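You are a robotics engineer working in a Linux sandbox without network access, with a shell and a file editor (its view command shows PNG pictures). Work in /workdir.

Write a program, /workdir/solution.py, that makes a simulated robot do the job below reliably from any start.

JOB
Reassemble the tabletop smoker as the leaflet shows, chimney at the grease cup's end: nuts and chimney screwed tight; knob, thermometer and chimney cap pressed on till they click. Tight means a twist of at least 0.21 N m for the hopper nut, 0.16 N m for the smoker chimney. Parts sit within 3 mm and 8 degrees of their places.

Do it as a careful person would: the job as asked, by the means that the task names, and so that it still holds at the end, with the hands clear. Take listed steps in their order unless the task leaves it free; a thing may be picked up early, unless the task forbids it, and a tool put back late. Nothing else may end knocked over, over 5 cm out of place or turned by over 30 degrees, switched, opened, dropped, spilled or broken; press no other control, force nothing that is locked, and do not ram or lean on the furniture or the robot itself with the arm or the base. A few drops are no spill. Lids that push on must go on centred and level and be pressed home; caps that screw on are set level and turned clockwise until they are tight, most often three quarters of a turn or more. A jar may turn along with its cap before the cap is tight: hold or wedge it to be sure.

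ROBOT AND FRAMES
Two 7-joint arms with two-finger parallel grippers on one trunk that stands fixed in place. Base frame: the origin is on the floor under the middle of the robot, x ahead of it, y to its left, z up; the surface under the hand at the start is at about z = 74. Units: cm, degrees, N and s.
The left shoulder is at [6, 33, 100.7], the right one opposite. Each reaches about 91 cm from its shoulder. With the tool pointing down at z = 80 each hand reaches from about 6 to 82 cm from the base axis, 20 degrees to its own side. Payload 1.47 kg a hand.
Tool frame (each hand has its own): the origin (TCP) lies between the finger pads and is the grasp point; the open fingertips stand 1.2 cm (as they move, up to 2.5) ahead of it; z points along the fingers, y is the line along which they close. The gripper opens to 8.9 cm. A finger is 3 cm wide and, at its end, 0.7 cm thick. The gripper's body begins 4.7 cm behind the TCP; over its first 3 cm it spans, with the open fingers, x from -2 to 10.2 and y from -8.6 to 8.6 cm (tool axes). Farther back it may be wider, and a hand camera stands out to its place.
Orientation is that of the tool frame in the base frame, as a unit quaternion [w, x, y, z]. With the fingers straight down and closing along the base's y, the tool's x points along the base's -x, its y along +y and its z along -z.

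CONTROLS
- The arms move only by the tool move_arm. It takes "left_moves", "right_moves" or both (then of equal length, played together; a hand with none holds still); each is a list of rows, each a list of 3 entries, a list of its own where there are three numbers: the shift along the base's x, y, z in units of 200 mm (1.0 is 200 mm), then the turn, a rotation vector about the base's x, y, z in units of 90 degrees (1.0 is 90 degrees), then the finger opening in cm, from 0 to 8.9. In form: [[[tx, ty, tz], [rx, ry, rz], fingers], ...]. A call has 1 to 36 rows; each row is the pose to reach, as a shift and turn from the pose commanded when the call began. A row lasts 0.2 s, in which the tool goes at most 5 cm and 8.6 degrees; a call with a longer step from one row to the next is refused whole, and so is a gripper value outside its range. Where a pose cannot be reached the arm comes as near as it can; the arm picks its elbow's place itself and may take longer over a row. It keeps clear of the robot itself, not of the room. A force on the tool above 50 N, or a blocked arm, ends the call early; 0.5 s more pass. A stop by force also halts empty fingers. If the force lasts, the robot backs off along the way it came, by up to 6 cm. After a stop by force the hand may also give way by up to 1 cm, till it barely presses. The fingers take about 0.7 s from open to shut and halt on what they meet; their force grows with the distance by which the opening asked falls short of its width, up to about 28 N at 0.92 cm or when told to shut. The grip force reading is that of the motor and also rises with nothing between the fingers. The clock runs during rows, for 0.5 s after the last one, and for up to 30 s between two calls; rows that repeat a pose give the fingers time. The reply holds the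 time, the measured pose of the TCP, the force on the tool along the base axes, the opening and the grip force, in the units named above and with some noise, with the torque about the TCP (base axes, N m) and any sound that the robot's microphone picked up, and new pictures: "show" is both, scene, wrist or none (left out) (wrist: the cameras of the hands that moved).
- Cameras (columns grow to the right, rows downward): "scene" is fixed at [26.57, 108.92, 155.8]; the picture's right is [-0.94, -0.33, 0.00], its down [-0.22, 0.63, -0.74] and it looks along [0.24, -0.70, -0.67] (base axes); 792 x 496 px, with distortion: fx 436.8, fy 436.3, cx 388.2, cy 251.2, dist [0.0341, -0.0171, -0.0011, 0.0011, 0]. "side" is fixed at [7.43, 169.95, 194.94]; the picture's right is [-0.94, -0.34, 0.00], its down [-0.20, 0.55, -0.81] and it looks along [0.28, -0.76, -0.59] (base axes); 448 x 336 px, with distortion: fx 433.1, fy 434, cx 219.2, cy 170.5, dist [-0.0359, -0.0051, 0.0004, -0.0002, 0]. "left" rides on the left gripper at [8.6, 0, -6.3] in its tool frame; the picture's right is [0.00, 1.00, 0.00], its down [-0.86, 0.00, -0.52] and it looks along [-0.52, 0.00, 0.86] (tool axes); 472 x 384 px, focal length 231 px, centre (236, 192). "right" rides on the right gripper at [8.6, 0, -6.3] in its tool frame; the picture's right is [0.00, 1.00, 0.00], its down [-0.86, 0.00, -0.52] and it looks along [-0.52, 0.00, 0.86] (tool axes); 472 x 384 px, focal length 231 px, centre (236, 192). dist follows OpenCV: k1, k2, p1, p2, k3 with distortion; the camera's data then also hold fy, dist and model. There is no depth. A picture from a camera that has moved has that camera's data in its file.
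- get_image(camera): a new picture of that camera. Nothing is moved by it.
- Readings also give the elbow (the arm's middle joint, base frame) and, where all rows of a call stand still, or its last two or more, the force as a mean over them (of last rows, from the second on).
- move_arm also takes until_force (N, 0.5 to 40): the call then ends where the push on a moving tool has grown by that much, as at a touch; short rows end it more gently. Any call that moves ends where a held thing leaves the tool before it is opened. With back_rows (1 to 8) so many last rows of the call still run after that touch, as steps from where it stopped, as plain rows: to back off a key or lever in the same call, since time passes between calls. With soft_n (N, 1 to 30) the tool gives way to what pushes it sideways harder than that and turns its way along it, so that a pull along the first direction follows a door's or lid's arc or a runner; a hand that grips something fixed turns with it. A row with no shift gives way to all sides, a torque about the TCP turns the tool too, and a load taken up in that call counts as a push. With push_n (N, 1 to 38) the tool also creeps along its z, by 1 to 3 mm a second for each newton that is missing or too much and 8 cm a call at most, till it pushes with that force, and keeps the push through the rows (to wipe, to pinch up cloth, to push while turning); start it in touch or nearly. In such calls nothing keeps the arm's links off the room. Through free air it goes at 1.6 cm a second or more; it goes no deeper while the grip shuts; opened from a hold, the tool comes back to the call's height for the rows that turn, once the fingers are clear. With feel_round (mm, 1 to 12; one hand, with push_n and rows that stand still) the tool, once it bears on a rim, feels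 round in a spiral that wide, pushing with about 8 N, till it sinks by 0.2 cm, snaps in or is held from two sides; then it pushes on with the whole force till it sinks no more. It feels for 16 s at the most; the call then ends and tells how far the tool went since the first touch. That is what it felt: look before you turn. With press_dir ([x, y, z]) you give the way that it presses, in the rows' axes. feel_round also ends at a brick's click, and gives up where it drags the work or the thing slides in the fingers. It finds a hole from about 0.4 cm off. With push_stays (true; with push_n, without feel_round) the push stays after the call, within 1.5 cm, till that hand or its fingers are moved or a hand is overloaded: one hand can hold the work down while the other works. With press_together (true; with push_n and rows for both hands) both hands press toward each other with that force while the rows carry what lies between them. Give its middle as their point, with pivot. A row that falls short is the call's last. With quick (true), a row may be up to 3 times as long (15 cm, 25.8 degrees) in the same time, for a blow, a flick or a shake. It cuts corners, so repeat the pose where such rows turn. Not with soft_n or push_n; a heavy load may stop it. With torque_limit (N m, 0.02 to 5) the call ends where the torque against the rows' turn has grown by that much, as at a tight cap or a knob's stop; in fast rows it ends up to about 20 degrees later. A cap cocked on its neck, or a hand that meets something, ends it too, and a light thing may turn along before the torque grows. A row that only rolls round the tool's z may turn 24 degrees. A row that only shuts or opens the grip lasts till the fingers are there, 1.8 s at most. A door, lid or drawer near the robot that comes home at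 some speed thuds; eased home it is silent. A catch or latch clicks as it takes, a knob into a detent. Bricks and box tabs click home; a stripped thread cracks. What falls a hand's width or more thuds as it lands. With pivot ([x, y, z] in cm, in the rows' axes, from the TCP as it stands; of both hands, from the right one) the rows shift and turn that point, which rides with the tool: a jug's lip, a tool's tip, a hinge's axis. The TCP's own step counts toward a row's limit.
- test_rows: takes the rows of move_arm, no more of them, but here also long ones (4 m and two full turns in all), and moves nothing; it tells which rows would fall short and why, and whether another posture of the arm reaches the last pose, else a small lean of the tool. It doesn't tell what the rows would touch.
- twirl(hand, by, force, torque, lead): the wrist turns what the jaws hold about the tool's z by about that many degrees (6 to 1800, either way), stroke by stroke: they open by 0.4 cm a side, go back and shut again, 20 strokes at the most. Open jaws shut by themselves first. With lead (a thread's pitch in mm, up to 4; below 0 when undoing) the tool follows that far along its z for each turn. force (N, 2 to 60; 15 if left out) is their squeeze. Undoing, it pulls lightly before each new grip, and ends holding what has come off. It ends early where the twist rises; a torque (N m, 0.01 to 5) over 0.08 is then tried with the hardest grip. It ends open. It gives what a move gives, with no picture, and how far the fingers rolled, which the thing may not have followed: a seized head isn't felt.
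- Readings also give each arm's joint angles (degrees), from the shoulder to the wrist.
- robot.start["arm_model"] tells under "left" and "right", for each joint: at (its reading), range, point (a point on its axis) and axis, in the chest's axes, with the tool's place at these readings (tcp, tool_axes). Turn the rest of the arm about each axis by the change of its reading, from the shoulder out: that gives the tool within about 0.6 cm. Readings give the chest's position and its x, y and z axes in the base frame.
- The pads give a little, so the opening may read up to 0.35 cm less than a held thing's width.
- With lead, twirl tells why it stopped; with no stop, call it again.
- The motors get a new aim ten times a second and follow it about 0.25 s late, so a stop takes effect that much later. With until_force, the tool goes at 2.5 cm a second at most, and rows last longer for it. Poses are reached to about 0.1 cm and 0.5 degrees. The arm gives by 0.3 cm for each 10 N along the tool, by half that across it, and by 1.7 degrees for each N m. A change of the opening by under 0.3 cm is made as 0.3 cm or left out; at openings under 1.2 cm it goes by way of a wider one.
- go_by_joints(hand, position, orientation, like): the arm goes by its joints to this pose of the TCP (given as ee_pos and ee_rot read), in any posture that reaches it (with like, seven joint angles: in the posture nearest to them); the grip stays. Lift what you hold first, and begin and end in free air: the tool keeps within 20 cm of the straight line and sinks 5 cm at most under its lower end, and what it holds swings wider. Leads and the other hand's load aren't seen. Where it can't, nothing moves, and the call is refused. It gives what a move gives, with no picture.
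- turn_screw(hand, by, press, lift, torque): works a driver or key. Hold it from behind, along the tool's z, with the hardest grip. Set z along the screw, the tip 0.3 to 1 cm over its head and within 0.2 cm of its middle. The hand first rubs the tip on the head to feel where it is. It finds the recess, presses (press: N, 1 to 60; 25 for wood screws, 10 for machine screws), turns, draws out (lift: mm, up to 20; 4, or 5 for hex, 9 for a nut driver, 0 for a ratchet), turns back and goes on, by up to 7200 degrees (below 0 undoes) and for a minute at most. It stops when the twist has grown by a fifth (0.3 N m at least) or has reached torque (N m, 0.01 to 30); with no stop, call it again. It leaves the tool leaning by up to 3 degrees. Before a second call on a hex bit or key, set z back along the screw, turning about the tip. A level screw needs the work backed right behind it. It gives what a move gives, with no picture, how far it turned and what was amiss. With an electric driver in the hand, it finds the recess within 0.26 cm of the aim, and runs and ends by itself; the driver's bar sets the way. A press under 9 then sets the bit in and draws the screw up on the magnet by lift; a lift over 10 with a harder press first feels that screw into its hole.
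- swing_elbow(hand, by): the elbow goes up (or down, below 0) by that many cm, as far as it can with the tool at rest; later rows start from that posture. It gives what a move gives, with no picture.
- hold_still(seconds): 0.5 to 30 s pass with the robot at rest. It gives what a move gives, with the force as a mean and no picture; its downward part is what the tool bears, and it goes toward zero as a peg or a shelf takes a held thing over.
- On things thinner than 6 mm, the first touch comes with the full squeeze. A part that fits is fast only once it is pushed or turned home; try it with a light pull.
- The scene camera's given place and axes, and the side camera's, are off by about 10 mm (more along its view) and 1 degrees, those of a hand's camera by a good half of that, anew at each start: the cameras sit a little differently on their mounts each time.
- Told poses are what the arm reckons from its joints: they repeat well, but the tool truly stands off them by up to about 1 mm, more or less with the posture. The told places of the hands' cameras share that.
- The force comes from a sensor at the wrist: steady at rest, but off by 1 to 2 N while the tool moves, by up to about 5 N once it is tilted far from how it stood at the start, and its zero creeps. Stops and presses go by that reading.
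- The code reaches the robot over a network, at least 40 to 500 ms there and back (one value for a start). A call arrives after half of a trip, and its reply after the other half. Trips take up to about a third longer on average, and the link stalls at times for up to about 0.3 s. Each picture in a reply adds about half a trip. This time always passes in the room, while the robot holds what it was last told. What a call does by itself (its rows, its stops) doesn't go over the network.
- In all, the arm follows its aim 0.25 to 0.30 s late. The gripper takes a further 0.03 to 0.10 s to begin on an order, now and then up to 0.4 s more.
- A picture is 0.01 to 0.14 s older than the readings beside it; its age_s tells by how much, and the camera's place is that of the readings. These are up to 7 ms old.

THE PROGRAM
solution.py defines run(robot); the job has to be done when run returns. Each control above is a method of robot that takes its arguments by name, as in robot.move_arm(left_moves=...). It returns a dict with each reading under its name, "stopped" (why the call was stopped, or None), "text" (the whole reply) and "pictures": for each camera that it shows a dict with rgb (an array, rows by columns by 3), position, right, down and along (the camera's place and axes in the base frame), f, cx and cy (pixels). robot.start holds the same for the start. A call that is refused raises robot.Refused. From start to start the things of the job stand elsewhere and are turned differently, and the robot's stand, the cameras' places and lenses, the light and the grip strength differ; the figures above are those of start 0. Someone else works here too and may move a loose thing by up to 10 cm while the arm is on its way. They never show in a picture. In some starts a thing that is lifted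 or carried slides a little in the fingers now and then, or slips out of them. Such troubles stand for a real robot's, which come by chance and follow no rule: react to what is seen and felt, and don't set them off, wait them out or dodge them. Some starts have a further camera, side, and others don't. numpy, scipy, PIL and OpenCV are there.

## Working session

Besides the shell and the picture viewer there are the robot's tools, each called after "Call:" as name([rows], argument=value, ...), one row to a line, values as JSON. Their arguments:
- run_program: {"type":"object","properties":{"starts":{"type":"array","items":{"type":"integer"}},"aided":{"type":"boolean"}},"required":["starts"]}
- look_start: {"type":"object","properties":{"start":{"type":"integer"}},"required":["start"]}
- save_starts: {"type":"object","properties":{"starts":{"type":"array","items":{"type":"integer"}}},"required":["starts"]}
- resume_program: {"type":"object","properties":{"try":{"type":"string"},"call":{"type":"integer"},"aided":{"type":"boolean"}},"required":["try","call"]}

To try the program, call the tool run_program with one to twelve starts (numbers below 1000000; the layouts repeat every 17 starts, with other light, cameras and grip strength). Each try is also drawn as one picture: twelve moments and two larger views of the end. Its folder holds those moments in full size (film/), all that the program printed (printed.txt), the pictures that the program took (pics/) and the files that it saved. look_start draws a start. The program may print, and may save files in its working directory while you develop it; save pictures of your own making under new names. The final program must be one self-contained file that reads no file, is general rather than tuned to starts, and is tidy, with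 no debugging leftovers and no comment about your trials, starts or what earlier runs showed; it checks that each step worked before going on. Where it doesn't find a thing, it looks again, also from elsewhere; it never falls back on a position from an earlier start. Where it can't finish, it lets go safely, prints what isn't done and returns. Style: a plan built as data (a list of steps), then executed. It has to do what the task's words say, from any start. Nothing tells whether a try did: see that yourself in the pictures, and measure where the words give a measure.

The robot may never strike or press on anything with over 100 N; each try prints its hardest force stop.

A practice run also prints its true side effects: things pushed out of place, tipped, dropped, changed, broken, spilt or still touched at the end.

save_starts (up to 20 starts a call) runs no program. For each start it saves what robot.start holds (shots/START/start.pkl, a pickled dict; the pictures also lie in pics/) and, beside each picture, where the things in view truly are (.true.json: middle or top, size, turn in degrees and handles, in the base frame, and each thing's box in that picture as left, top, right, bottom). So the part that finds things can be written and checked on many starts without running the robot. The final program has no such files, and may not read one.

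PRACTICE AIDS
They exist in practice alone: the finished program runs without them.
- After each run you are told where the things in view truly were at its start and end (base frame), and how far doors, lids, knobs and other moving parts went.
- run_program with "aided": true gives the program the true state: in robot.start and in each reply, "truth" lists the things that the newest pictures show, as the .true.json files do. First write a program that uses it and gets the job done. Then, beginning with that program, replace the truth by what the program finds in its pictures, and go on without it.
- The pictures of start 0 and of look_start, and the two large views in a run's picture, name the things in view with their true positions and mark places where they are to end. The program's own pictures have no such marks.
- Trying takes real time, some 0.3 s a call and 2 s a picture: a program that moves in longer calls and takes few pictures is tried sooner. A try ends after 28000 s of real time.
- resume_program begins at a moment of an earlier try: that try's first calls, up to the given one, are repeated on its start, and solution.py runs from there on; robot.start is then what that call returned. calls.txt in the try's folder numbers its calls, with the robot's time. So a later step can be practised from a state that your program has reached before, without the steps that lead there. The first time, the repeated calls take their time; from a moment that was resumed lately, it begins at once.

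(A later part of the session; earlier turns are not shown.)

Call:
run_program(starts=[104,105,106,107,108,109,110,111,112,113,114,115], aided=true)

```text
start 104: the program ran to its end; ended at 1669 s after 673 calls; force stops 0; side effects: none; picture: runs/025_start104/film.png
truly, at the start (base frame, cm): pellet auger middle [46.0, -10.7, 75.6], turned 1.0 degrees; auger motor middle [49.6, -2.4, 76.3], turned 27.0 degrees; draft fan middle [44.0, -22.2, 76.8], turned -77.0 degrees; small pellet hopper middle [58.6, -21.6, 78.5], turned -94.0 degrees; hopper guard middle [65.5, -40.0, 75.2], turned 118.0 degrees; hopper cover middle [44.2, -37.9, 75.5], turned 99.0 degrees; fire pot middle [47.2, 32.9, 75.8], turned 73.0 degrees; burn plate middle [37.8, 12.7, 76.0], turned 72.0 degrees; heat baffle middle [44.8, 47.7, 77.1], turned 85.0 degrees; small drip pan middle [62.8, 55.2, 74.9], turned -79.0 degrees; half grate middle [80.9, -23.6, 75.2], turned -90.0 degrees; half grate middle [85.1, -42.7, 75.2], turned 5.0 degrees; grease cup middle [47.2, 24.2, 76.4], turned -173.0 degrees; smoker hood middle [93.1, 52.3, 79.5], turned -163.0 degrees; control knob middle [42.7, 4.8, 74.9], turned 53.0 degrees; hopper nut middle [38.4, -21.1, 74.7], turned -3.0 degrees
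truly, at the end (base frame, cm): pellet auger middle [65.0, -0.5, 79.9], turned 90.0 degrees; auger motor middle [65.0, -9.3, 83.3], turned 90.0 degrees; draft fan middle [73.2, -9.4, 83.8], turned -90.0 degrees; small pellet hopper middle [65.0, -0.5, 85.9], turned -90.0 degrees; hopper guard middle [65.1, -0.5, 88.7], turned 91.0 degrees; hopper cover middle [65.0, -0.5, 91.5], turned 91.0 degrees; fire pot middle [65.0, 19.0, 78.8], turned -48.0 degrees; burn plate middle [65.1, 19.1, 79.4], turned 61.0 degrees; heat baffle middle [65.1, 18.9, 80.1], turned -90.0 degrees; small drip pan middle [65.1, 18.8, 84.5], turned 90.0 degrees; half grate middle [65.0, 25.3, 86.8], turned -90.0 degrees; half grate middle [65.0, 12.5, 86.8], turned 90.0 degrees; grease cup middle [64.9, 35.7, 79.2], turned 178.0 degrees; smoker hood middle [65.1, 19.1, 92.3], turned -90.0 degrees; control knob middle [57.7, -9.3, 81.9], turned 74.0 degrees; hopper nut middle [74.2, -0.5, 90.0], turned 47.0 degrees
Trying again: the knob slipped out of the fingers.
Trying again: the fan slipped out of the fingers.
Trying again: the cup slipped out of the fingers.
Trying again: the pot slipped out of the fingers.
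Trying again: the baffle slipped out of the fingers.
Trying again: the hood slipped out of the fingers.
Trying again: the thermometer slipped out of the fingers.
The smoker is assembled.
real 3041 cpu 257

start 105: the program ran to its end; ended at 1691 s after 809 calls; force stops 0; side effects: none; picture: runs/025_start105/film.png
truly, at the start (base frame, cm): pellet auger middle [44.2, -19.3, 75.6], turned -20.0 degrees; auger motor middle [39.8, 9.3, 76.3], turned -150.0 degrees; draft fan middle [47.3, -7.8, 76.8], turned 153.0 degrees; small pellet hopper middle [59.9, -32.7, 78.5], turned -98.0 degrees; hopper guard middle [63.0, -48.5, 75.2], turned -79.0 degrees; hopper cover middle [46.6, -56.4, 75.5], turned -8.0 degrees; fire pot middle [46.4, 31.0, 75.8], turned -110.0 degrees; burn plate middle [42.8, 18.9, 76.0], turned 113.0 degrees; heat baffle middle [60.5, 36.3, 77.1], turned 85.0 degrees; small drip pan middle [62.8, 57.1, 74.9], turned -89.0 degrees; half grate middle [89.9, -30.9, 75.2], turned -74.0 degrees; half grate middle [84.5, -52.0, 75.2], turned -45.0 degrees; grease cup middle [50.1, 10.3, 76.4], turned 81.0 degrees; smoker hood middle [92.7, 46.8, 79.5], turned -157.0 degrees; control knob middle [41.2, -46.0, 74.9], turned -90.0 degrees; hopper nut middle [44.8, -33.9, 74.7], turned -14.0 degrees
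truly, at the end (base frame, cm): pellet auger middle [65.1, -10.6, 79.9], turned 90.0 degrees; auger motor middle [65.0, -19.4, 83.3], turned -90.0 degrees; draft fan middle [73.2, -19.3, 83.8], turned 90.0 degrees; small pellet hopper middle [64.9, -10.6, 85.9], turned -90.0 degrees; hopper cover middle [64.9, -10.6, 91.5], turned 89.0 degrees; fire pot middle [64.9, 8.9, 78.8], turned -128.0 degrees; burn plate middle [64.9, 8.8, 79.4], turned 90.0 degrees; heat baffle middle [46.0, 5.2, 77.1], turned -40.0 degrees; small drip pan middle [65.1, 8.9, 84.5], turned 90.0 degrees; half grate middle [65.0, 2.6, 86.8], turned -90.0 degrees; half grate middle [65.1, 15.4, 86.8], turned 90.0 degrees; grease cup middle [65.1, 25.9, 79.2], turned 10.0 degrees; smoker hood middle [65.0, 9.0, 92.3], turned -90.0 degrees; control knob middle [57.7, -19.3, 81.9], turned -143.0 degrees; hopper nut middle [55.8, -10.5, 90.0], turned 16.0 degrees; hopper nut middle [74.2, -10.5, 90.0], turned 85.0 degrees
Trying again: the knob slipped out of the fingers.
Trying again: the knob slipped out of the fingers.
Trying again: the fan slipped out of the fingers.
Trying again: the nut slipped out of the fingers.
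Trying again: the fingers did not close on the guard.
Trying again: the guard slipped out of the fingers.
Trying again: the pot slipped out of the fingers.
Trying again: the baffle slipped out of the fingers.
Trying again: the baffle does not go into its place.
GAVE UP the baffle slipped out of the fingers
Trying again: the grate slipped out of the fingers.
real 3353 cpu 314
TIME CAP

start 106: the program ran to its end; ended at 971 s after 284 calls; force stops 0; side effects: mini auger on the floor; picture: runs/025_start106/film.png
truly, at the start (base frame, cm): pellet auger middle [27.8, -18.0, 75.2], turned 106.0 degrees; auger motor middle [30.2, -3.5, 76.3], turned -177.0 degrees; draft fan middle [36.0, 2.4, 76.8], turned 12.0 degrees; small pellet hopper middle [50.3, -27.5, 78.5], turned -91.0 degrees; hopper guard middle [62.8, -44.4, 75.2], turned -70.0 degrees; hopper cover middle [38.7, -50.1, 75.5], turned -57.0 degrees; fire pot middle [32.1, 22.1, 75.8], turned -155.0 degrees; burn plate middle [31.7, 31.3, 76.0], turned -167.0 degrees; heat baffle middle [32.9, 43.8, 77.1], turned -88.0 degrees; small drip pan middle [48.9, 50.4, 74.9], turned -90.0 degrees; half grate middle [75.6, -27.1, 75.2], turned -97.0 degrees; half grate middle [79.3, -44.4, 75.2], turned -89.0 degrees; grease cup middle [32.7, 9.7, 76.4], turned 129.0 degrees; smoker hood middle [80.6, 49.2, 79.5], turned -73.0 degrees; control knob middle [40.6, -37.9, 74.9], turned -151.0 degrees; hopper nut middle [33.5, -25.2, 74.7], turned 88.0 degrees
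truly, at the end (base frame, cm): pellet auger middle [19.7, -28.5, 1.3], turned 101.0 degrees; auger motor middle [55.0, -14.3, 83.3], turned 90.0 degrees; draft fan middle [63.2, -14.3, 83.8], turned 91.0 degrees; small pellet hopper middle [50.3, -27.5, 78.5], turned -91.0 degrees; hopper guard middle [62.8, -44.4, 75.2], turned -70.0 degrees; hopper cover middle [38.7, -50.1, 75.5], turned -57.0 degrees; fire pot middle [32.1, 22.1, 75.8], turned -155.0 degrees; burn plate middle [31.7, 31.3, 76.0], turned -167.0 degrees; heat baffle middle [32.9, 43.8, 77.1], turned -88.0 degrees; small drip pan middle [48.9, 50.4, 74.9], turned -90.0 degrees; half grate middle [75.6, -27.1, 75.2], turned -97.0 degrees; half grate middle [79.3, -44.4, 75.2], turned -89.0 degrees; grease cup middle [32.7, 9.7, 76.4], turned 129.0 degrees; smoker hood middle [80.6, 49.2, 79.5], turned -73.0 degrees; control knob middle [47.7, -14.3, 81.9], turned 3.0 degrees; hopper nut middle [33.5, -25.2, 74.7], turned 88.0 degrees
Trying again: the fingers did not close on the knob.
Trying again: the fan slipped out of the fingers.
Trying again: the motor slipped out of the fingers.
Trying again: the auger is not where it was.
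Trying again: the auger is not where it was.
real 3388 cpu 1028
TIME CAP

start 107: the program ran to its end; ended at 1623 s after 710 calls; force stops 0; side effects: none; picture: runs/025_start107/film.png
truly, at the start (base frame, cm): pellet auger middle [31.6, -7.5, 75.5], turned 57.0 degrees; auger motor middle [33.6, 9.4, 76.3], turned -74.0 degrees; draft fan middle [26.1, 7.0, 76.8], turned 100.0 degrees; small pellet hopper middle [42.9, -21.8, 78.5], turned -86.0 degrees; hopper guard middle [53.0, -41.8, 75.2], turned -84.0 degrees; hopper cover middle [30.7, -38.1, 75.5], turned 129.0 degrees; fire pot middle [27.5, 34.6, 75.8], turned -51.0 degrees; burn plate middle [22.9, 17.4, 76.0], turned -90.0 degrees; heat baffle middle [28.3, 50.7, 77.1], turned -90.0 degrees; small drip pan middle [47.9, 57.4, 74.9], turned -92.0 degrees; half grate middle [66.3, -23.3, 75.2], turned -101.0 degrees; half grate middle [75.1, -42.8, 75.2], turned -59.0 degrees; grease cup middle [33.4, 24.1, 76.4], turned -88.0 degrees; smoker hood middle [74.5, 57.9, 79.5], turned 47.0 degrees; control knob middle [43.0, -33.8, 74.9], turned -142.0 degrees; hopper nut middle [22.6, -11.5, 74.7], turned 174.0 degrees
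truly, at the end (base frame, cm): pellet auger middle [50.0, -0.5, 79.9], turned 90.0 degrees; auger motor middle [50.0, -9.2, 83.3], turned 90.0 degrees; draft fan middle [58.2, -9.3, 83.8], turned 94.0 degrees; small pellet hopper middle [50.0, -0.6, 85.9], turned -90.0 degrees; hopper guard middle [50.0, -0.6, 88.7], turned -90.0 degrees; hopper cover middle [50.0, -0.7, 91.5], turned 92.0 degrees; fire pot middle [50.1, 19.0, 78.8], turned -102.0 degrees; burn plate middle [50.2, 18.9, 79.4], turned -115.0 degrees; heat baffle middle [50.1, 19.0, 80.1], turned 90.0 degrees; small drip pan middle [50.1, 19.4, 84.5], turned 90.0 degrees; half grate middle [50.0, 12.6, 86.8], turned -90.0 degrees; half grate middle [50.0, 25.5, 86.8], turned -90.0 degrees; grease cup middle [49.9, 35.8, 79.2], turned -137.0 degrees; smoker hood middle [50.0, 19.1, 92.3], turned -90.0 degrees; control knob middle [42.7, -9.3, 81.9], turned -44.0 degrees; hopper nut middle [59.2, -0.5, 90.0], turned -168.0 degrees
Trying again: the fan slipped out of the fingers.
Trying again: the motor slipped out of the fingers.
Trying again: the hopper is not where it was.
Trying again: the auger slipped out of the fingers.
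Trying again: the guard slipped out of the fingers.
Trying again: the cover slipped out of the fingers.
Trying again: the cup slipped out of the fingers.
Trying again: the plate slipped out of the fingers.
Trying again: the grate slipped out of the fingers.
Trying again: the grate slipped out of the fingers.
Trying again: the grate slipped out of the fingers.
real 3385 cpu 540
TIME CAP

start 108: the program ran to its end; ended at 1624 s after 584 calls; force stops 0; side effects: none; picture: runs/025_start108/film.png
truly, at the start (base frame, cm): pellet auger middle [33.7, -6.9, 75.2], turned -22.0 degrees; auger motor middle [38.1, 3.1, 76.3], turned -70.0 degrees; draft fan middle [39.4, 17.3, 76.8], turned 111.0 degrees; small pellet hopper middle [48.2, -30.9, 78.5], turned -95.0 degrees; hopper guard middle [52.8, -50.5, 75.2], turned -81.0 degrees; hopper cover middle [41.0, -46.7, 75.5], turned -92.0 degrees; fire pot middle [36.7, 28.3, 75.8], turned -61.0 degrees; burn plate middle [28.2, 11.5, 76.0], turned -24.0 degrees; heat baffle middle [35.5, 40.1, 77.1], turned -89.0 degrees; small drip pan middle [53.4, 44.7, 74.9], turned -87.0 degrees; half grate middle [71.2, -32.5, 75.2], turned -90.0 degrees; half grate middle [72.0, -50.7, 75.2], turned 124.0 degrees; grease cup middle [35.0, 10.5, 76.4], turned -90.0 degrees; smoker hood middle [79.6, 51.3, 79.5], turned 160.0 degrees; control knob middle [35.5, -56.3, 74.9], turned 10.0 degrees; hopper nut middle [30.1, -43.5, 74.7], turned -88.0 degrees
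truly, at the end (base frame, cm): pellet auger middle [55.0, -10.4, 79.9], turned 90.0 degrees; auger motor middle [55.0, -19.3, 83.3], turned -90.0 degrees; draft fan middle [63.2, -19.4, 83.8], turned -90.0 degrees; small pellet hopper middle [55.0, -10.4, 85.9], turned -90.0 degrees; hopper guard middle [55.1, -10.4, 88.7], turned -90.0 degrees; hopper cover middle [55.0, -10.4, 91.5], turned -90.0 degrees; fire pot middle [55.1, 9.0, 78.8], turned 81.0 degrees; burn plate middle [47.9, 9.6, 79.4], turned -40.0 degrees; heat baffle middle [54.1, 9.2, 80.7], turned 97.0 degrees; small drip pan middle [53.4, 44.7, 74.9], turned -87.0 degrees; half grate middle [71.2, -32.5, 75.2], turned -90.0 degrees; half grate middle [72.0, -50.7, 75.2], turned 124.0 degrees; grease cup middle [55.0, 25.8, 79.2], turned 60.0 degrees; smoker hood middle [79.6, 51.3, 79.5], turned 160.0 degrees; control knob middle [47.7, -19.3, 81.9], turned 78.0 degrees; hopper nut middle [45.8, -10.5, 90.0], turned -43.0 degrees
Trying again: the fan slipped out of the fingers.
Trying again: the motor slipped out of the fingers.
Trying again: the pot slipped out of the fingers.
Trying again: the plate slipped out of the fingers.
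Trying again: the plate is not to be found.
GAVE UP the plate is not to be found
Trying again: the baffle does not go into its place.
real 3376 cpu 454
TIME CAP

start 109: the program ran to its end; ended at 1803 s after 681 calls; force stops 0; side effects: none; picture: runs/025_start109/film.png
truly, at the start (base frame, cm): pellet auger middle [33.5, -13.5, 76.0], turned -90.0 degrees; auger motor middle [35.9, 2.6, 76.3], turned -43.0 degrees; draft fan middle [39.0, 32.4, 76.8], turned -19.0 degrees; small pellet hopper middle [49.7, -26.6, 78.5], turned -97.0 degrees; hopper guard middle [56.9, -51.1, 75.2], turned -135.0 degrees; hopper cover middle [44.4, -42.7, 75.5], turned -89.0 degrees; fire pot middle [29.5, 28.8, 75.8], turned 48.0 degrees; burn plate middle [39.9, -13.6, 76.0], turned 95.0 degrees; heat baffle middle [34.9, 42.0, 77.1], turned -91.0 degrees; small drip pan middle [54.6, 52.7, 74.9], turned -88.0 degrees; half grate middle [76.3, -28.2, 75.2], turned -97.0 degrees; half grate middle [82.4, -47.7, 75.2], turned -19.0 degrees; grease cup middle [37.4, 15.7, 76.4], turned 157.0 degrees; smoker hood middle [80.1, 47.9, 79.5], turned -177.0 degrees; control knob middle [38.1, -52.5, 74.9], turned -78.0 degrees; hopper nut middle [29.8, -22.3, 74.7], turned 133.0 degrees
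truly, at the end (base frame, cm): pellet auger middle [54.9, -5.4, 79.9], turned -90.0 degrees; draft fan middle [63.2, -14.3, 83.8], turned 95.0 degrees; small pellet hopper middle [54.9, -5.5, 85.9], turned -90.0 degrees; hopper guard middle [55.0, -5.5, 88.7], turned -90.0 degrees; hopper cover middle [55.0, -5.5, 91.5], turned -90.0 degrees; fire pot middle [55.0, 13.9, 78.8], turned -20.0 degrees; burn plate middle [55.0, 13.8, 79.4], turned -135.0 degrees; heat baffle middle [55.1, 14.1, 80.1], turned 90.0 degrees; small drip pan middle [55.1, 14.2, 84.5], turned 90.0 degrees; half grate middle [55.1, 20.4, 86.8], turned -90.0 degrees; half grate middle [55.1, 7.6, 86.8], turned 90.0 degrees; grease cup middle [55.0, 30.8, 79.2], turned 127.0 degrees; smoker hood middle [55.1, 13.9, 92.3], turned -90.0 degrees; control knob middle [47.7, -14.3, 81.9], turned -9.0 degrees; hopper nut middle [64.2, -5.5, 90.0], turned 141.0 degrees; hopper nut middle [45.8, -5.5, 90.0], turned -102.0 degrees
Trying again: the fan slipped out of the fingers.
Trying again: the motor slipped out of the fingers.
Trying again: the pot slipped out of the fingers.
Trying again: the plate slipped out of the fingers.
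Trying again: the pan slipped out of the fingers.
Trying again: the thermometer slipped out of the fingers.
Trying again: the chimney slipped out of the fingers.
The smoker is assembled.
real 3137 cpu 246

start 110: the program ran to its end; ended at 1666 s after 709 calls; force stops 0; side effects: mini flue is still touched; picture: runs/025_start110/film.png
truly, at the start (base frame, cm): pellet auger middle [35.1, -10.7, 75.5], turned 175.0 degrees; auger motor middle [37.8, 1.0, 76.3], turned -56.0 degrees; draft fan middle [44.6, -17.4, 76.8], turned -11.0 degrees; small pellet hopper middle [53.5, -27.0, 78.5], turned -90.0 degrees; hopper guard middle [61.6, -40.8, 75.2], turned 89.0 degrees; hopper cover middle [49.4, -41.5, 75.5], turned -65.0 degrees; fire pot middle [40.8, 29.8, 75.8], turned 94.0 degrees; burn plate middle [31.3, 14.6, 76.0], turned 71.0 degrees; heat baffle middle [39.1, 44.0, 77.1], turned 14.0 degrees; small drip pan middle [57.7, 50.3, 74.9], turned -82.0 degrees; half grate middle [77.6, -26.7, 75.2], turned -94.0 degrees; half grate middle [80.1, -46.0, 75.2], turned -40.0 degrees; grease cup middle [39.7, 20.6, 76.4], turned -107.0 degrees; smoker hood middle [84.2, 49.8, 79.5], turned -173.0 degrees; control knob middle [50.0, -55.4, 74.9], turned -96.0 degrees; hopper nut middle [35.1, -27.0, 74.7], turned -42.0 degrees
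truly, at the end (base frame, cm): pellet auger middle [60.0, -5.5, 79.9], turned -90.0 degrees; auger motor middle [60.0, -14.3, 83.3], turned -90.0 degrees; draft fan middle [68.3, -14.3, 83.8], turned 90.0 degrees; small pellet hopper middle [60.1, -5.5, 85.9], turned -90.0 degrees; hopper guard middle [60.2, -5.4, 88.7], turned 90.0 degrees; hopper cover middle [60.2, -5.6, 91.5], turned -90.0 degrees; fire pot middle [59.9, 14.1, 78.8], turned 16.0 degrees; burn plate middle [60.0, 14.0, 79.4], turned 45.0 degrees; heat baffle middle [60.1, 14.0, 80.1], turned -90.0 degrees; small drip pan middle [60.1, 14.0, 84.5], turned 90.0 degrees; half grate middle [60.1, 20.4, 86.8], turned -90.0 degrees; half grate middle [60.0, 7.6, 86.8], turned -90.0 degrees; grease cup middle [60.1, 30.8, 79.2], turned 21.0 degrees; smoker hood middle [60.0, 14.1, 92.3], turned -90.0 degrees; control knob middle [52.7, -14.3, 81.9], turned 41.0 degrees; hopper nut middle [50.8, -5.5, 90.0], turned -32.0 degrees
Trying again: the knob slipped out of the fingers.
Trying again: the fan slipped out of the fingers.
Trying again: the fingers did not close on the hopper.
Trying again: the cup slipped out of the fingers.
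Trying again: the pot slipped out of the fingers.
Trying again: the baffle slipped out of the fingers.
Trying again: the hood slipped out of the fingers.
Trying again: the thermometer slipped out of the fingers.
real 3363 cpu 446
TIME CAP

start 111: the program ran to its end; ended at 1426 s after 589 calls; force stops 0; side effects: none; picture: runs/025_start111/film.png
truly, at the start (base frame, cm): pellet auger middle [33.5, -13.5, 76.0], turned -90.0 degrees; auger motor middle [34.4, 1.3, 76.3], turned 59.0 degrees; draft fan middle [39.9, -8.1, 76.8], turned 138.0 degrees; small pellet hopper middle [51.0, -28.3, 78.5], turned -81.0 degrees; hopper guard middle [59.9, -47.4, 75.2], turned -78.0 degrees; hopper cover middle [39.3, -49.0, 75.5], turned 129.0 degrees; fire pot middle [32.2, 30.9, 75.8], turned -96.0 degrees; burn plate middle [35.9, 20.6, 76.0], turned -124.0 degrees; heat baffle middle [33.7, 43.3, 77.1], turned -91.0 degrees; small drip pan middle [50.4, 48.3, 74.9], turned -91.0 degrees; half grate middle [78.7, -25.4, 75.2], turned -95.0 degrees; half grate middle [76.6, -42.4, 75.2], turned -86.0 degrees; grease cup middle [33.2, 11.5, 76.4], turned 71.0 degrees; smoker hood middle [75.9, 57.0, 79.5], turned 116.0 degrees; control knob middle [28.2, -35.4, 74.9], turned -50.0 degrees; hopper nut middle [29.1, -28.7, 74.7], turned -58.0 degrees
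truly, at the end (base frame, cm): pellet auger middle [55.0, -5.5, 79.9], turned -90.0 degrees; auger motor middle [55.0, -14.2, 83.3], turned 90.0 degrees; draft fan middle [63.2, -14.3, 83.8], turned -90.0 degrees; small pellet hopper middle [55.1, -5.5, 85.9], turned -90.0 degrees; hopper guard middle [55.1, -5.4, 88.7], turned -90.0 degrees; hopper cover middle [55.2, -5.5, 91.5], turned -90.0 degrees; fire pot middle [55.0, 13.9, 78.8], turned -45.0 degrees; burn plate middle [55.2, 13.9, 79.4], turned -139.0 degrees; heat baffle middle [55.0, 13.8, 80.1], turned 90.0 degrees; small drip pan middle [54.9, 14.1, 84.5], turned 90.0 degrees; half grate middle [55.0, 7.6, 86.8], turned -90.0 degrees; half grate middle [55.0, 20.3, 86.8], turned -90.0 degrees; grease cup middle [33.5, 25.3, 76.2], turned 45.0 degrees; smoker hood middle [74.2, 49.4, 78.4], turned -31.0 degrees; control knob middle [47.7, -14.3, 81.9], turned 21.0 degrees; hopper nut middle [45.8, -5.5, 90.0], turned -47.0 degrees
Trying again: the fan slipped out of the fingers.
Trying again: the motor slipped out of the fingers.
Trying again: the hopper slipped out of the fingers.
Trying again: the cup slipped out of the fingers.
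Trying again: the baffle slipped out of the fingers.
GAVE UP the cup is not where it was
Trying again: the plate slipped out of the fingers.
Trying again: the hood slipped out of the fingers.
Trying again: the hood is not to be found.
real 3439 cpu 724
TIME CAP

start 112: the program ran to its end; ended at 1622 s after 726 calls; force stops 0; side effects: mini baffle is still touched; picture: runs/025_start112/film.png
truly, at the start (base frame, cm): pellet auger middle [32.6, -7.6, 75.6], turned -31.0 degrees; auger motor middle [38.4, 10.6, 76.3], turned 163.0 degrees; draft fan middle [36.8, 3.2, 76.8], turned -135.0 degrees; small pellet hopper middle [47.8, -23.7, 78.5], turned -90.0 degrees; hopper guard middle [54.8, -37.1, 75.2], turned -89.0 degrees; hopper cover middle [44.0, -36.7, 75.5], turned -93.0 degrees; fire pot middle [37.2, 37.7, 75.8], turned 65.0 degrees; burn plate middle [30.6, 29.5, 76.0], turned -4.0 degrees; heat baffle middle [34.0, 51.2, 77.1], turned -84.0 degrees; small drip pan middle [50.3, 56.2, 74.9], turned -95.0 degrees; half grate middle [74.4, -26.4, 75.2], turned -89.0 degrees; half grate middle [71.8, -46.1, 75.2], turned -133.0 degrees; grease cup middle [37.8, 20.5, 76.4], turned -114.0 degrees; smoker hood middle [78.0, 53.6, 79.5], turned 10.0 degrees; control knob middle [31.9, -42.2, 74.9], turned 60.0 degrees; hopper nut middle [32.2, -20.5, 74.7], turned -155.0 degrees
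truly, at the end (base frame, cm): pellet auger middle [54.9, -0.5, 79.9], turned 90.0 degrees; auger motor middle [54.9, -9.4, 83.3], turned 90.0 degrees; draft fan middle [63.1, -9.3, 83.8], turned -90.0 degrees; small pellet hopper middle [55.0, -0.5, 85.9], turned -90.0 degrees; hopper cover middle [55.0, -0.4, 91.5], turned -90.0 degrees; fire pot middle [55.1, 18.9, 78.8], turned -79.0 degrees; burn plate middle [48.0, 20.0, 79.4], turned -75.0 degrees; heat baffle middle [55.3, 19.9, 85.5], turned -92.0 degrees; small drip pan middle [50.3, 56.2, 74.9], turned -95.0 degrees; half grate middle [74.4, -26.4, 75.2], turned -89.0 degrees; half grate middle [71.8, -46.1, 75.2], turned -133.0 degrees; grease cup middle [55.1, 35.8, 79.2], turned 116.0 degrees; smoker hood middle [78.0, 53.6, 79.5], turned 10.0 degrees; control knob middle [47.7, -9.3, 81.9], turned 127.0 degrees; hopper nut middle [64.2, -0.5, 90.0], turned -165.0 degrees; hopper nut middle [45.8, -0.5, 90.0], turned 105.0 degrees
Trying again: the fan slipped out of the fingers.
Trying again: the motor slipped out of the fingers.
Trying again: the pot slipped out of the fingers.
Trying again: the plate slipped out of the fingers.
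Trying again: too many hunts for the plate.
GAVE UP too many hunts for the plate
Trying again: the baffle does not go into its place.
Trying again: the baffle does not go into its place.
GAVE UP the baffle does not go into its place
real 3354 cpu 393
TIME CAP

start 113: the program ran to its end; ended at 1424 s after 518 calls; force stops 0; side effects: none; picture: runs/025_start113/film.png
truly, at the start (base frame, cm): pellet auger middle [32.4, -9.7, 75.2], turned 70.0 degrees; auger motor middle [43.2, -0.8, 76.3], turned 93.0 degrees; draft fan middle [31.6, 4.4, 76.8], turned -104.0 degrees; small pellet hopper middle [52.8, -30.3, 78.5], turned -91.0 degrees; hopper guard middle [61.1, -54.5, 75.2], turned -68.0 degrees; hopper cover middle [46.9, -50.5, 75.5], turned -86.0 degrees; fire pot middle [39.3, 25.9, 75.8], turned 160.0 degrees; burn plate middle [37.8, 16.6, 76.0], turned 62.0 degrees; heat baffle middle [36.9, 39.5, 77.1], turned -91.0 degrees; small drip pan middle [58.0, 43.2, 74.9], turned -90.0 degrees; half grate middle [74.8, -34.8, 75.2], turned -89.0 degrees; half grate middle [80.7, -51.1, 75.2], turned -92.0 degrees; grease cup middle [39.8, 7.3, 76.4], turned -14.0 degrees; smoker hood middle [83.5, 50.5, 79.5], turned -55.0 degrees; control knob middle [43.5, -11.5, 74.9], turned 123.0 degrees; hopper nut middle [37.7, -30.0, 74.7], turned -130.0 degrees
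truly, at the end (base frame, cm): pellet auger middle [60.1, -10.5, 79.9], turned 90.0 degrees; auger motor middle [60.1, -19.3, 83.3], turned 90.0 degrees; draft fan middle [68.1, -19.3, 83.8], turned -90.0 degrees; small pellet hopper middle [60.0, -10.6, 85.9], turned -90.0 degrees; hopper guard middle [60.1, -10.6, 88.7], turned -91.0 degrees; hopper cover middle [60.2, -10.6, 91.5], turned -91.0 degrees; fire pot middle [54.1, 9.4, 79.5], turned 147.0 degrees; burn plate middle [37.8, 16.6, 76.0], turned 62.0 degrees; heat baffle middle [57.6, 9.0, 82.5], turned 90.0 degrees; small drip pan middle [58.0, 43.2, 74.9], turned -90.0 degrees; half grate middle [74.8, -34.8, 75.2], turned -89.0 degrees; half grate middle [80.7, -51.1, 75.2], turned -92.0 degrees; grease cup middle [60.1, 25.9, 79.2], turned -105.0 degrees; smoker hood middle [83.5, 50.5, 79.5], turned -55.0 degrees; control knob middle [52.7, -19.3, 81.9], turned 4.0 degrees; hopper nut middle [50.8, -10.5, 90.0], turned -101.0 degrees
Trying again: the knob slipped out of the fingers.
Trying again: the fan slipped out of the fingers.
Trying again: the cup slipped out of the fingers.
Trying again: the pot slipped out of the fingers.
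Trying again: no arm gets a hold of the pot.
GAVE UP no arm gets a hold of the pot
SKIP plate
Trying again: the baffle does not go into its place.
real 3383 cpu 554
TIME CAP

start 114: the program ran to its end; ended at 1432 s after 548 calls; force stops 0; side effects: mini baffle is still touched; picture: runs/025_start114/film.png
truly, at the start (base frame, cm): pellet auger middle [43.8, 12.9, 75.2], turned -98.0 degrees; auger motor middle [53.2, 13.4, 76.3], turned -154.0 degrees; draft fan middle [53.0, 5.5, 76.8], turned -103.0 degrees; small pellet hopper middle [65.6, -21.9, 78.5], turned -90.0 degrees; hopper guard middle [74.2, -40.5, 75.2], turned -69.0 degrees; hopper cover middle [58.0, -42.0, 75.5], turned 103.0 degrees; fire pot middle [54.1, 34.7, 75.8], turned -72.0 degrees; burn plate middle [44.4, 33.2, 76.0], turned 1.0 degrees; heat baffle middle [60.7, 74.9, 77.1], turned -178.0 degrees; small drip pan middle [62.2, 54.9, 74.9], turned -94.0 degrees; half grate middle [90.1, -22.0, 75.2], turned -90.0 degrees; half grate middle [91.3, -41.1, 75.2], turned 70.0 degrees; grease cup middle [52.6, 26.7, 76.4], turned -109.0 degrees; smoker hood middle [89.1, 57.4, 79.5], turned -74.0 degrees; control knob middle [45.2, -42.4, 74.9], turned -119.0 degrees; hopper nut middle [46.0, -23.4, 74.7], turned 144.0 degrees
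truly, at the end (base frame, cm): pellet auger middle [70.0, -0.5, 79.9], turned -90.0 degrees; auger motor middle [70.0, -9.3, 83.3], turned -90.0 degrees; draft fan middle [78.2, -9.4, 83.8], turned -90.0 degrees; small pellet hopper middle [70.1, -0.5, 85.9], turned -90.0 degrees; hopper guard middle [70.2, -0.5, 88.7], turned -90.0 degrees; hopper cover middle [70.2, -0.5, 91.5], turned 89.0 degrees; fire pot middle [69.9, 18.9, 78.8], turned -110.0 degrees; burn plate middle [70.0, 18.9, 79.4], turned -66.0 degrees; heat baffle middle [62.3, 67.5, 79.3], turned 166.0 degrees; small drip pan middle [62.1, 54.9, 74.9], turned -94.0 degrees; half grate middle [90.1, -22.0, 75.2], turned -90.0 degrees; half grate middle [91.3, -41.1, 75.2], turned 70.0 degrees; grease cup middle [69.9, 35.8, 79.2], turned -52.0 degrees; smoker hood middle [89.1, 57.4, 79.5], turned -74.0 degrees; control knob middle [62.7, -9.3, 81.9], turned -60.0 degrees; hopper nut middle [60.8, -0.5, 90.0], turned 155.0 degrees
Trying again: the knob slipped out of the fingers.
Trying again: the fan slipped out of the fingers.
Trying again: the cup slipped out of the fingers.
Trying again: the pot slipped out of the fingers.
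Trying again: the pot does not go into its place.
Trying again: the baffle slipped out of the fingers.
real 3361 cpu 524
TIME CAP

start 115: the program ran to its end; ended at 1663 s after 656 calls; force stops 0; side effects: none; picture: runs/025_start115/film.png
truly, at the start (base frame, cm): pellet auger middle [26.1, -14.3, 75.7], turned 174.0 degrees; auger motor middle [25.2, 9.0, 76.3], turned -98.0 degrees; draft fan middle [23.0, 21.3, 76.8], turned 58.0 degrees; small pellet hopper middle [42.0, -23.0, 78.5], turned -90.0 degrees; hopper guard middle [54.6, -38.1, 75.2], turned -167.0 degrees; hopper cover middle [39.2, -41.0, 75.5], turned -113.0 degrees; fire pot middle [22.7, 39.1, 75.8], turned 163.0 degrees; burn plate middle [28.9, 28.9, 76.0], turned 102.0 degrees; heat baffle middle [28.6, 54.1, 77.1], turned -78.0 degrees; small drip pan middle [46.4, 58.7, 74.9], turned -95.0 degrees; half grate middle [71.3, -20.5, 75.2], turned -180.0 degrees; half grate middle [75.4, -42.2, 75.2], turned 173.0 degrees; grease cup middle [34.1, 12.9, 76.4], turned -88.0 degrees; smoker hood middle [77.9, 56.6, 79.5], turned 37.0 degrees; control knob middle [28.4, -48.3, 74.9], turned -49.0 degrees; hopper nut middle [23.8, -21.3, 74.7], turned 166.0 degrees
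truly, at the end (base frame, cm): pellet auger middle [50.0, -0.4, 79.9], turned -90.0 degrees; auger motor middle [49.9, -9.3, 83.3], turned -90.0 degrees; draft fan middle [58.1, -9.3, 83.8], turned -90.0 degrees; small pellet hopper middle [50.0, -0.4, 85.9], turned -90.0 degrees; hopper guard middle [50.1, -0.3, 88.7], turned -90.0 degrees; hopper cover middle [50.0, -0.4, 91.5], turned -90.0 degrees; fire pot middle [50.1, 19.1, 78.8], turned 161.0 degrees; burn plate middle [43.1, 18.0, 79.4], turned 90.0 degrees; heat baffle middle [49.3, 19.1, 80.7], turned 87.0 degrees; small drip pan middle [46.4, 58.7, 74.9], turned -95.0 degrees; half grate middle [71.3, -20.5, 75.2], turned -180.0 degrees; half grate middle [75.4, -42.2, 75.2], turned 173.0 degrees; grease cup middle [50.0, 35.9, 79.2], turned 143.0 degrees; smoker hood middle [77.9, 56.6, 79.5], turned 37.0 degrees; control knob middle [42.7, -9.3, 81.9], turned 39.0 degrees; hopper nut middle [40.8, -0.5, 90.0], turned 156.0 degrees
Trying again: the fan slipped out of the fingers.
Trying again: the motor slipped out of the fingers.
Trying again: the pot slipped out of the fingers.
Trying again: the plate slipped out of the fingers.
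Trying again: the plate is not to be found.
GAVE UP the plate is not to be found
Trying again: the baffle does not go into its place.
real 3352 cpu 480
TIME CAP
```

```bash
cd /workdir; show(){ grep '^#' runs/025_start$1/log.txt | grep -vE '^# (SLIDE|HOST|STROKE|CREEP|FOUND|gap|SYNC)' | sed -n "/$2/,/$3/p" | cut -c3-130 | sed -E 's/  +/ /g' | head -$4; echo ---; }; show 107 'take pan' 'DONE hood' 60; show 108 'DROP plate' GAVEUP 24; show 113 'DROP pot' GAVEUP 22; show 111 'DROP cup' GAVEUP 40
```

```text
take pan left tilt 0 cost 0.5
REFINE pan score 0.75 moved [-0.09 0.03 -0.03] at [47.86 57.36 74.85] tilt 0
SEAT pan short 0.01 [ 0.3 -0.2 -2.9]
CHECK pan 0.66 [ 0.06 -0.11 0. ] [0. 0. 0.2]
DONE pan 1205.0 733.1
take grate right tilt 0 cost 0.9
REFINE grate score 0.72 moved [ 0. -0.01 0.05] at [ 66.42 -23.27 75.25] tilt 0
TROUBLE the grate slipped out of the fingers
CHECK grate 0.10 [-0. -0.29 0. ] [0. 0. 0.1]
FIND grate 0.69 [ 66.4 -22.9 75.2] 0 False
take grate right tilt 0 cost 0.3
REFINE grate score 0.71 moved [-0.03 -0.01 0.04] at [ 66.37 -22.89 75.24] tilt 0
DROP grate row 15/17 [52.2 7.8 95.5] smoker [50. 19.]
TROUBLE the grate slipped out of the fingers
TRUTH ('grate', [50.1, 10.6, 89.2], -113.0, 27)
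TRUTH ('grate', [75.1, -42.8, 75.2], -59.0, 0)
CHECK grate 0.23 [-0. -0.02 0. ] [ 0. 0. -0.]
FIND grate 0.72 [50.2 10.7 89.3] 27 True
take grate left tilt 27 cost 2.3
REFINE grate score 0.70 moved [-0.06 -0.03 0.06] at [50.11 10.7 89.33] tilt 27
SEAT grate short 0.13 [-0.1 0.4 -2.6]
TRUTH ('grate', [50.0, 12.6, 86.8], -90.0, 0)
CHECK grate 0.64 [-0. 0.02 0. ] [ 0. 0. -0.1]
DONE grate 1355.2 1313.7
take grate right tilt 14 cost 5.8
REFINE grate score 0.72 moved [-0.05 -0.06 0.03] at [ 75.16 -42.84 75.23] tilt 0
DROP grate row 1/33 [ 74.9 -40.3 77.7] smoker [50. 19.]
TROUBLE the grate slipped out of the fingers
TRUTH ('grate', [74.8, -40.3, 75.2], -60.0, 0)
CHECK grate 0.00 [0. 0. 0.] [0. 0. 0.]
FIND grate 0.73 [ 74.9 -40.3 75.2] 0 False
take grate right tilt 14 cost 5.2
REFINE grate score 0.73 moved [-0.07 -0.03 0.02] at [ 74.88 -40.29 75.22] tilt 0
TRUTH ('grate', [74.8, -40.2, 75.2], -60.0, 0)
SEAT grate short 0.03 [ 0. -0.9 -2.5]
TRUTH ('grate', [50.0, 25.5, 86.8], -90.0, 0)
CHECK grate 0.61 [0. 0.12 0. ] [ 0. 0. -0.1]
DONE grate 1359.2 1428.9
take hood left tilt 8 cost 5.3
REFINE hood score 0.70 moved [-0.04 0.03 -0.06] at [74.43 57.98 79.53] tilt 0
SEAT hood short -0.02 [-0.3 0.1 -5.4]
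CHECK hood 0.74 [-0.01 -0.01 0. ] [ 0. 0. -0.2]
DONE hood 1474.2 1435.1
---
DROP plate row 15/17 [49.1 9.3 90.8] smoker [55. 9.]
TROUBLE the plate slipped out of the fingers
TRUTH ('plate', [48.3, 9.6, 79.5], -43.0, 14)
CHECK plate 0.16 [ 0.14 -0.08 0. ] [0. 0. 0.]
FIND plate 0.17 [51.8 0.6 78.8] 0 True
CHECK plate 0.13 [ 0.15 -0.08 0. ] [0. 0. 0.]
FIND plate 0.2 [51.5 4.4 79.5] 15 True
CHECK plate 0.13 [ 0.15 -0.08 0. ] [0. 0. 0.]
FIND plate 0.18 [ 77.6 -28.4 76.2] 4 True
CHECK plate 0.13 [ 0.15 -0.08 0. ] [0. 0. 0.]
FIND plate 0.2 [51.5 4.4 79.5] 15 True
TROUBLE the plate is not to be found
CHECK plate 0.15 [ 0.11 -0.06 0. ] [0. 0. 0.]
FIND plate 0.21 [51.5 4.4 79.4] 17 True
CHECK plate 0.13 [ 0.13 -0.06 0. ] [0. 0. 0.]
FIND plate 0.19 [51.3 4.6 79.1] 24 True
CHECK plate 0.13 [ 0.13 -0.06 0. ] [0. 0. 0.]
FIND plate 0.2 [ 77.7 -28.4 76.2] 3 True
CHECK plate 0.13 [ 0.13 -0.06 0. ] [0. 0. 0.]
FIND plate 0.19 [51.3 4.6 79.1] 24 True
TROUBLE the plate is not to be found
GAVEUP the plate is not to be found
---
DROP pot row 16/18 [55.4 8.9 90.8] smoker [60. 8.9]
TROUBLE the pot slipped out of the fingers
TRUTH ('pot', [54.9, 9.3, 79.6], 147.0, 7)
CONFIRM 0.46 -> 0.43 [55. 9.3 79.5] 7
CONFIRM 0.46 -> 0.43 [55. 9.3 79.5] 7
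CONFIRM 0.46 -> 0.43 [55. 9.3 79.5] 7
CHECK pot 0.17 [0.49 0.45 0. ] [0. 0. 0.]
FIND pot 0.43 [55. 9.3 79.5] 7 True
take pot left tilt 1 cost 7.0
REFINE pot score 0.44 moved [-0.46 0.01 3.69] at [55. 9.29 79.65] tilt 173
take pot left tilt 33 cost 29.8
REFINE pot score 0.45 moved [ 0.41 -0. -3.73] at [54.98 9.3 79.49] tilt 7
take pot left tilt 1 cost 7.0
REFINE pot score 0.45 moved [-0.41 0.01 3.73] at [55.01 9.3 79.65] tilt 173
take pot left tilt 33 cost 29.7
REFINE pot score 0.44 moved [ 0.39 -0.02 -3.59] at [54.95 9.29 79.63] tilt 7
take pot left tilt 1 cost 7.8
REFINE pot score 0.45 moved [-0.4 0.01 3.57] at [54.99 9.28 79.63] tilt 173
TROUBLE no arm gets a hold of the pot
take pot left tilt 33 cost 29.9
REFINE pot score 0.45 moved [ 0.42 0.01 -3.7 ] at [54.98 9.3 79.5 ] tilt 7
take pot left tilt 1 cost 7.0
---
DROP cup row 11/26 [41.4 33.9 82.8] smoker [54.9 14. ]
TROUBLE the cup slipped out of the fingers
TRUTH ('cup', [37.5, 34.9, 76.2], 90.0, 90)
CHECK cup 0.19 [-0.47 -0.42 0. ] [0. 0. 0.]
FIND cup 0.51 [37.5 34.9 76.2] 90 False
take baffle left tilt 0 cost 0.1
REFINE baffle score 0.51 moved [ 0.01 -0.09 -0.08] at [33.74 43.26 77.02] tilt 0
DROP baffle row 19/22 [35.7 8.9 91.3] smoker [54.9 14. ]
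TROUBLE the baffle slipped out of the fingers
take cup left tilt 20 cost 12.5
TRUTH ('baffle', [38.0, 7.4, 77.1], -106.0, 0)
REFINE cup score 0.48 moved [ 0.06 -0.02 -0.01] at [37.55 34.86 76.2 ] tilt 90
DOWN cup short 4.12 tilt 40 [32.595 9.96942977] part tilt 30
take cup left tilt 8 cost 1.9
TRUTH ('baffle', [38.0, 7.4, 77.1], -107.0, 0)
REFINE cup score 0.08 moved [-0.2 0.37 4.76] at [31.8 11.37 76.39] tilt 180
TROUBLE the cup is not where it was
GAVEUP the cup is not where it was
---
```

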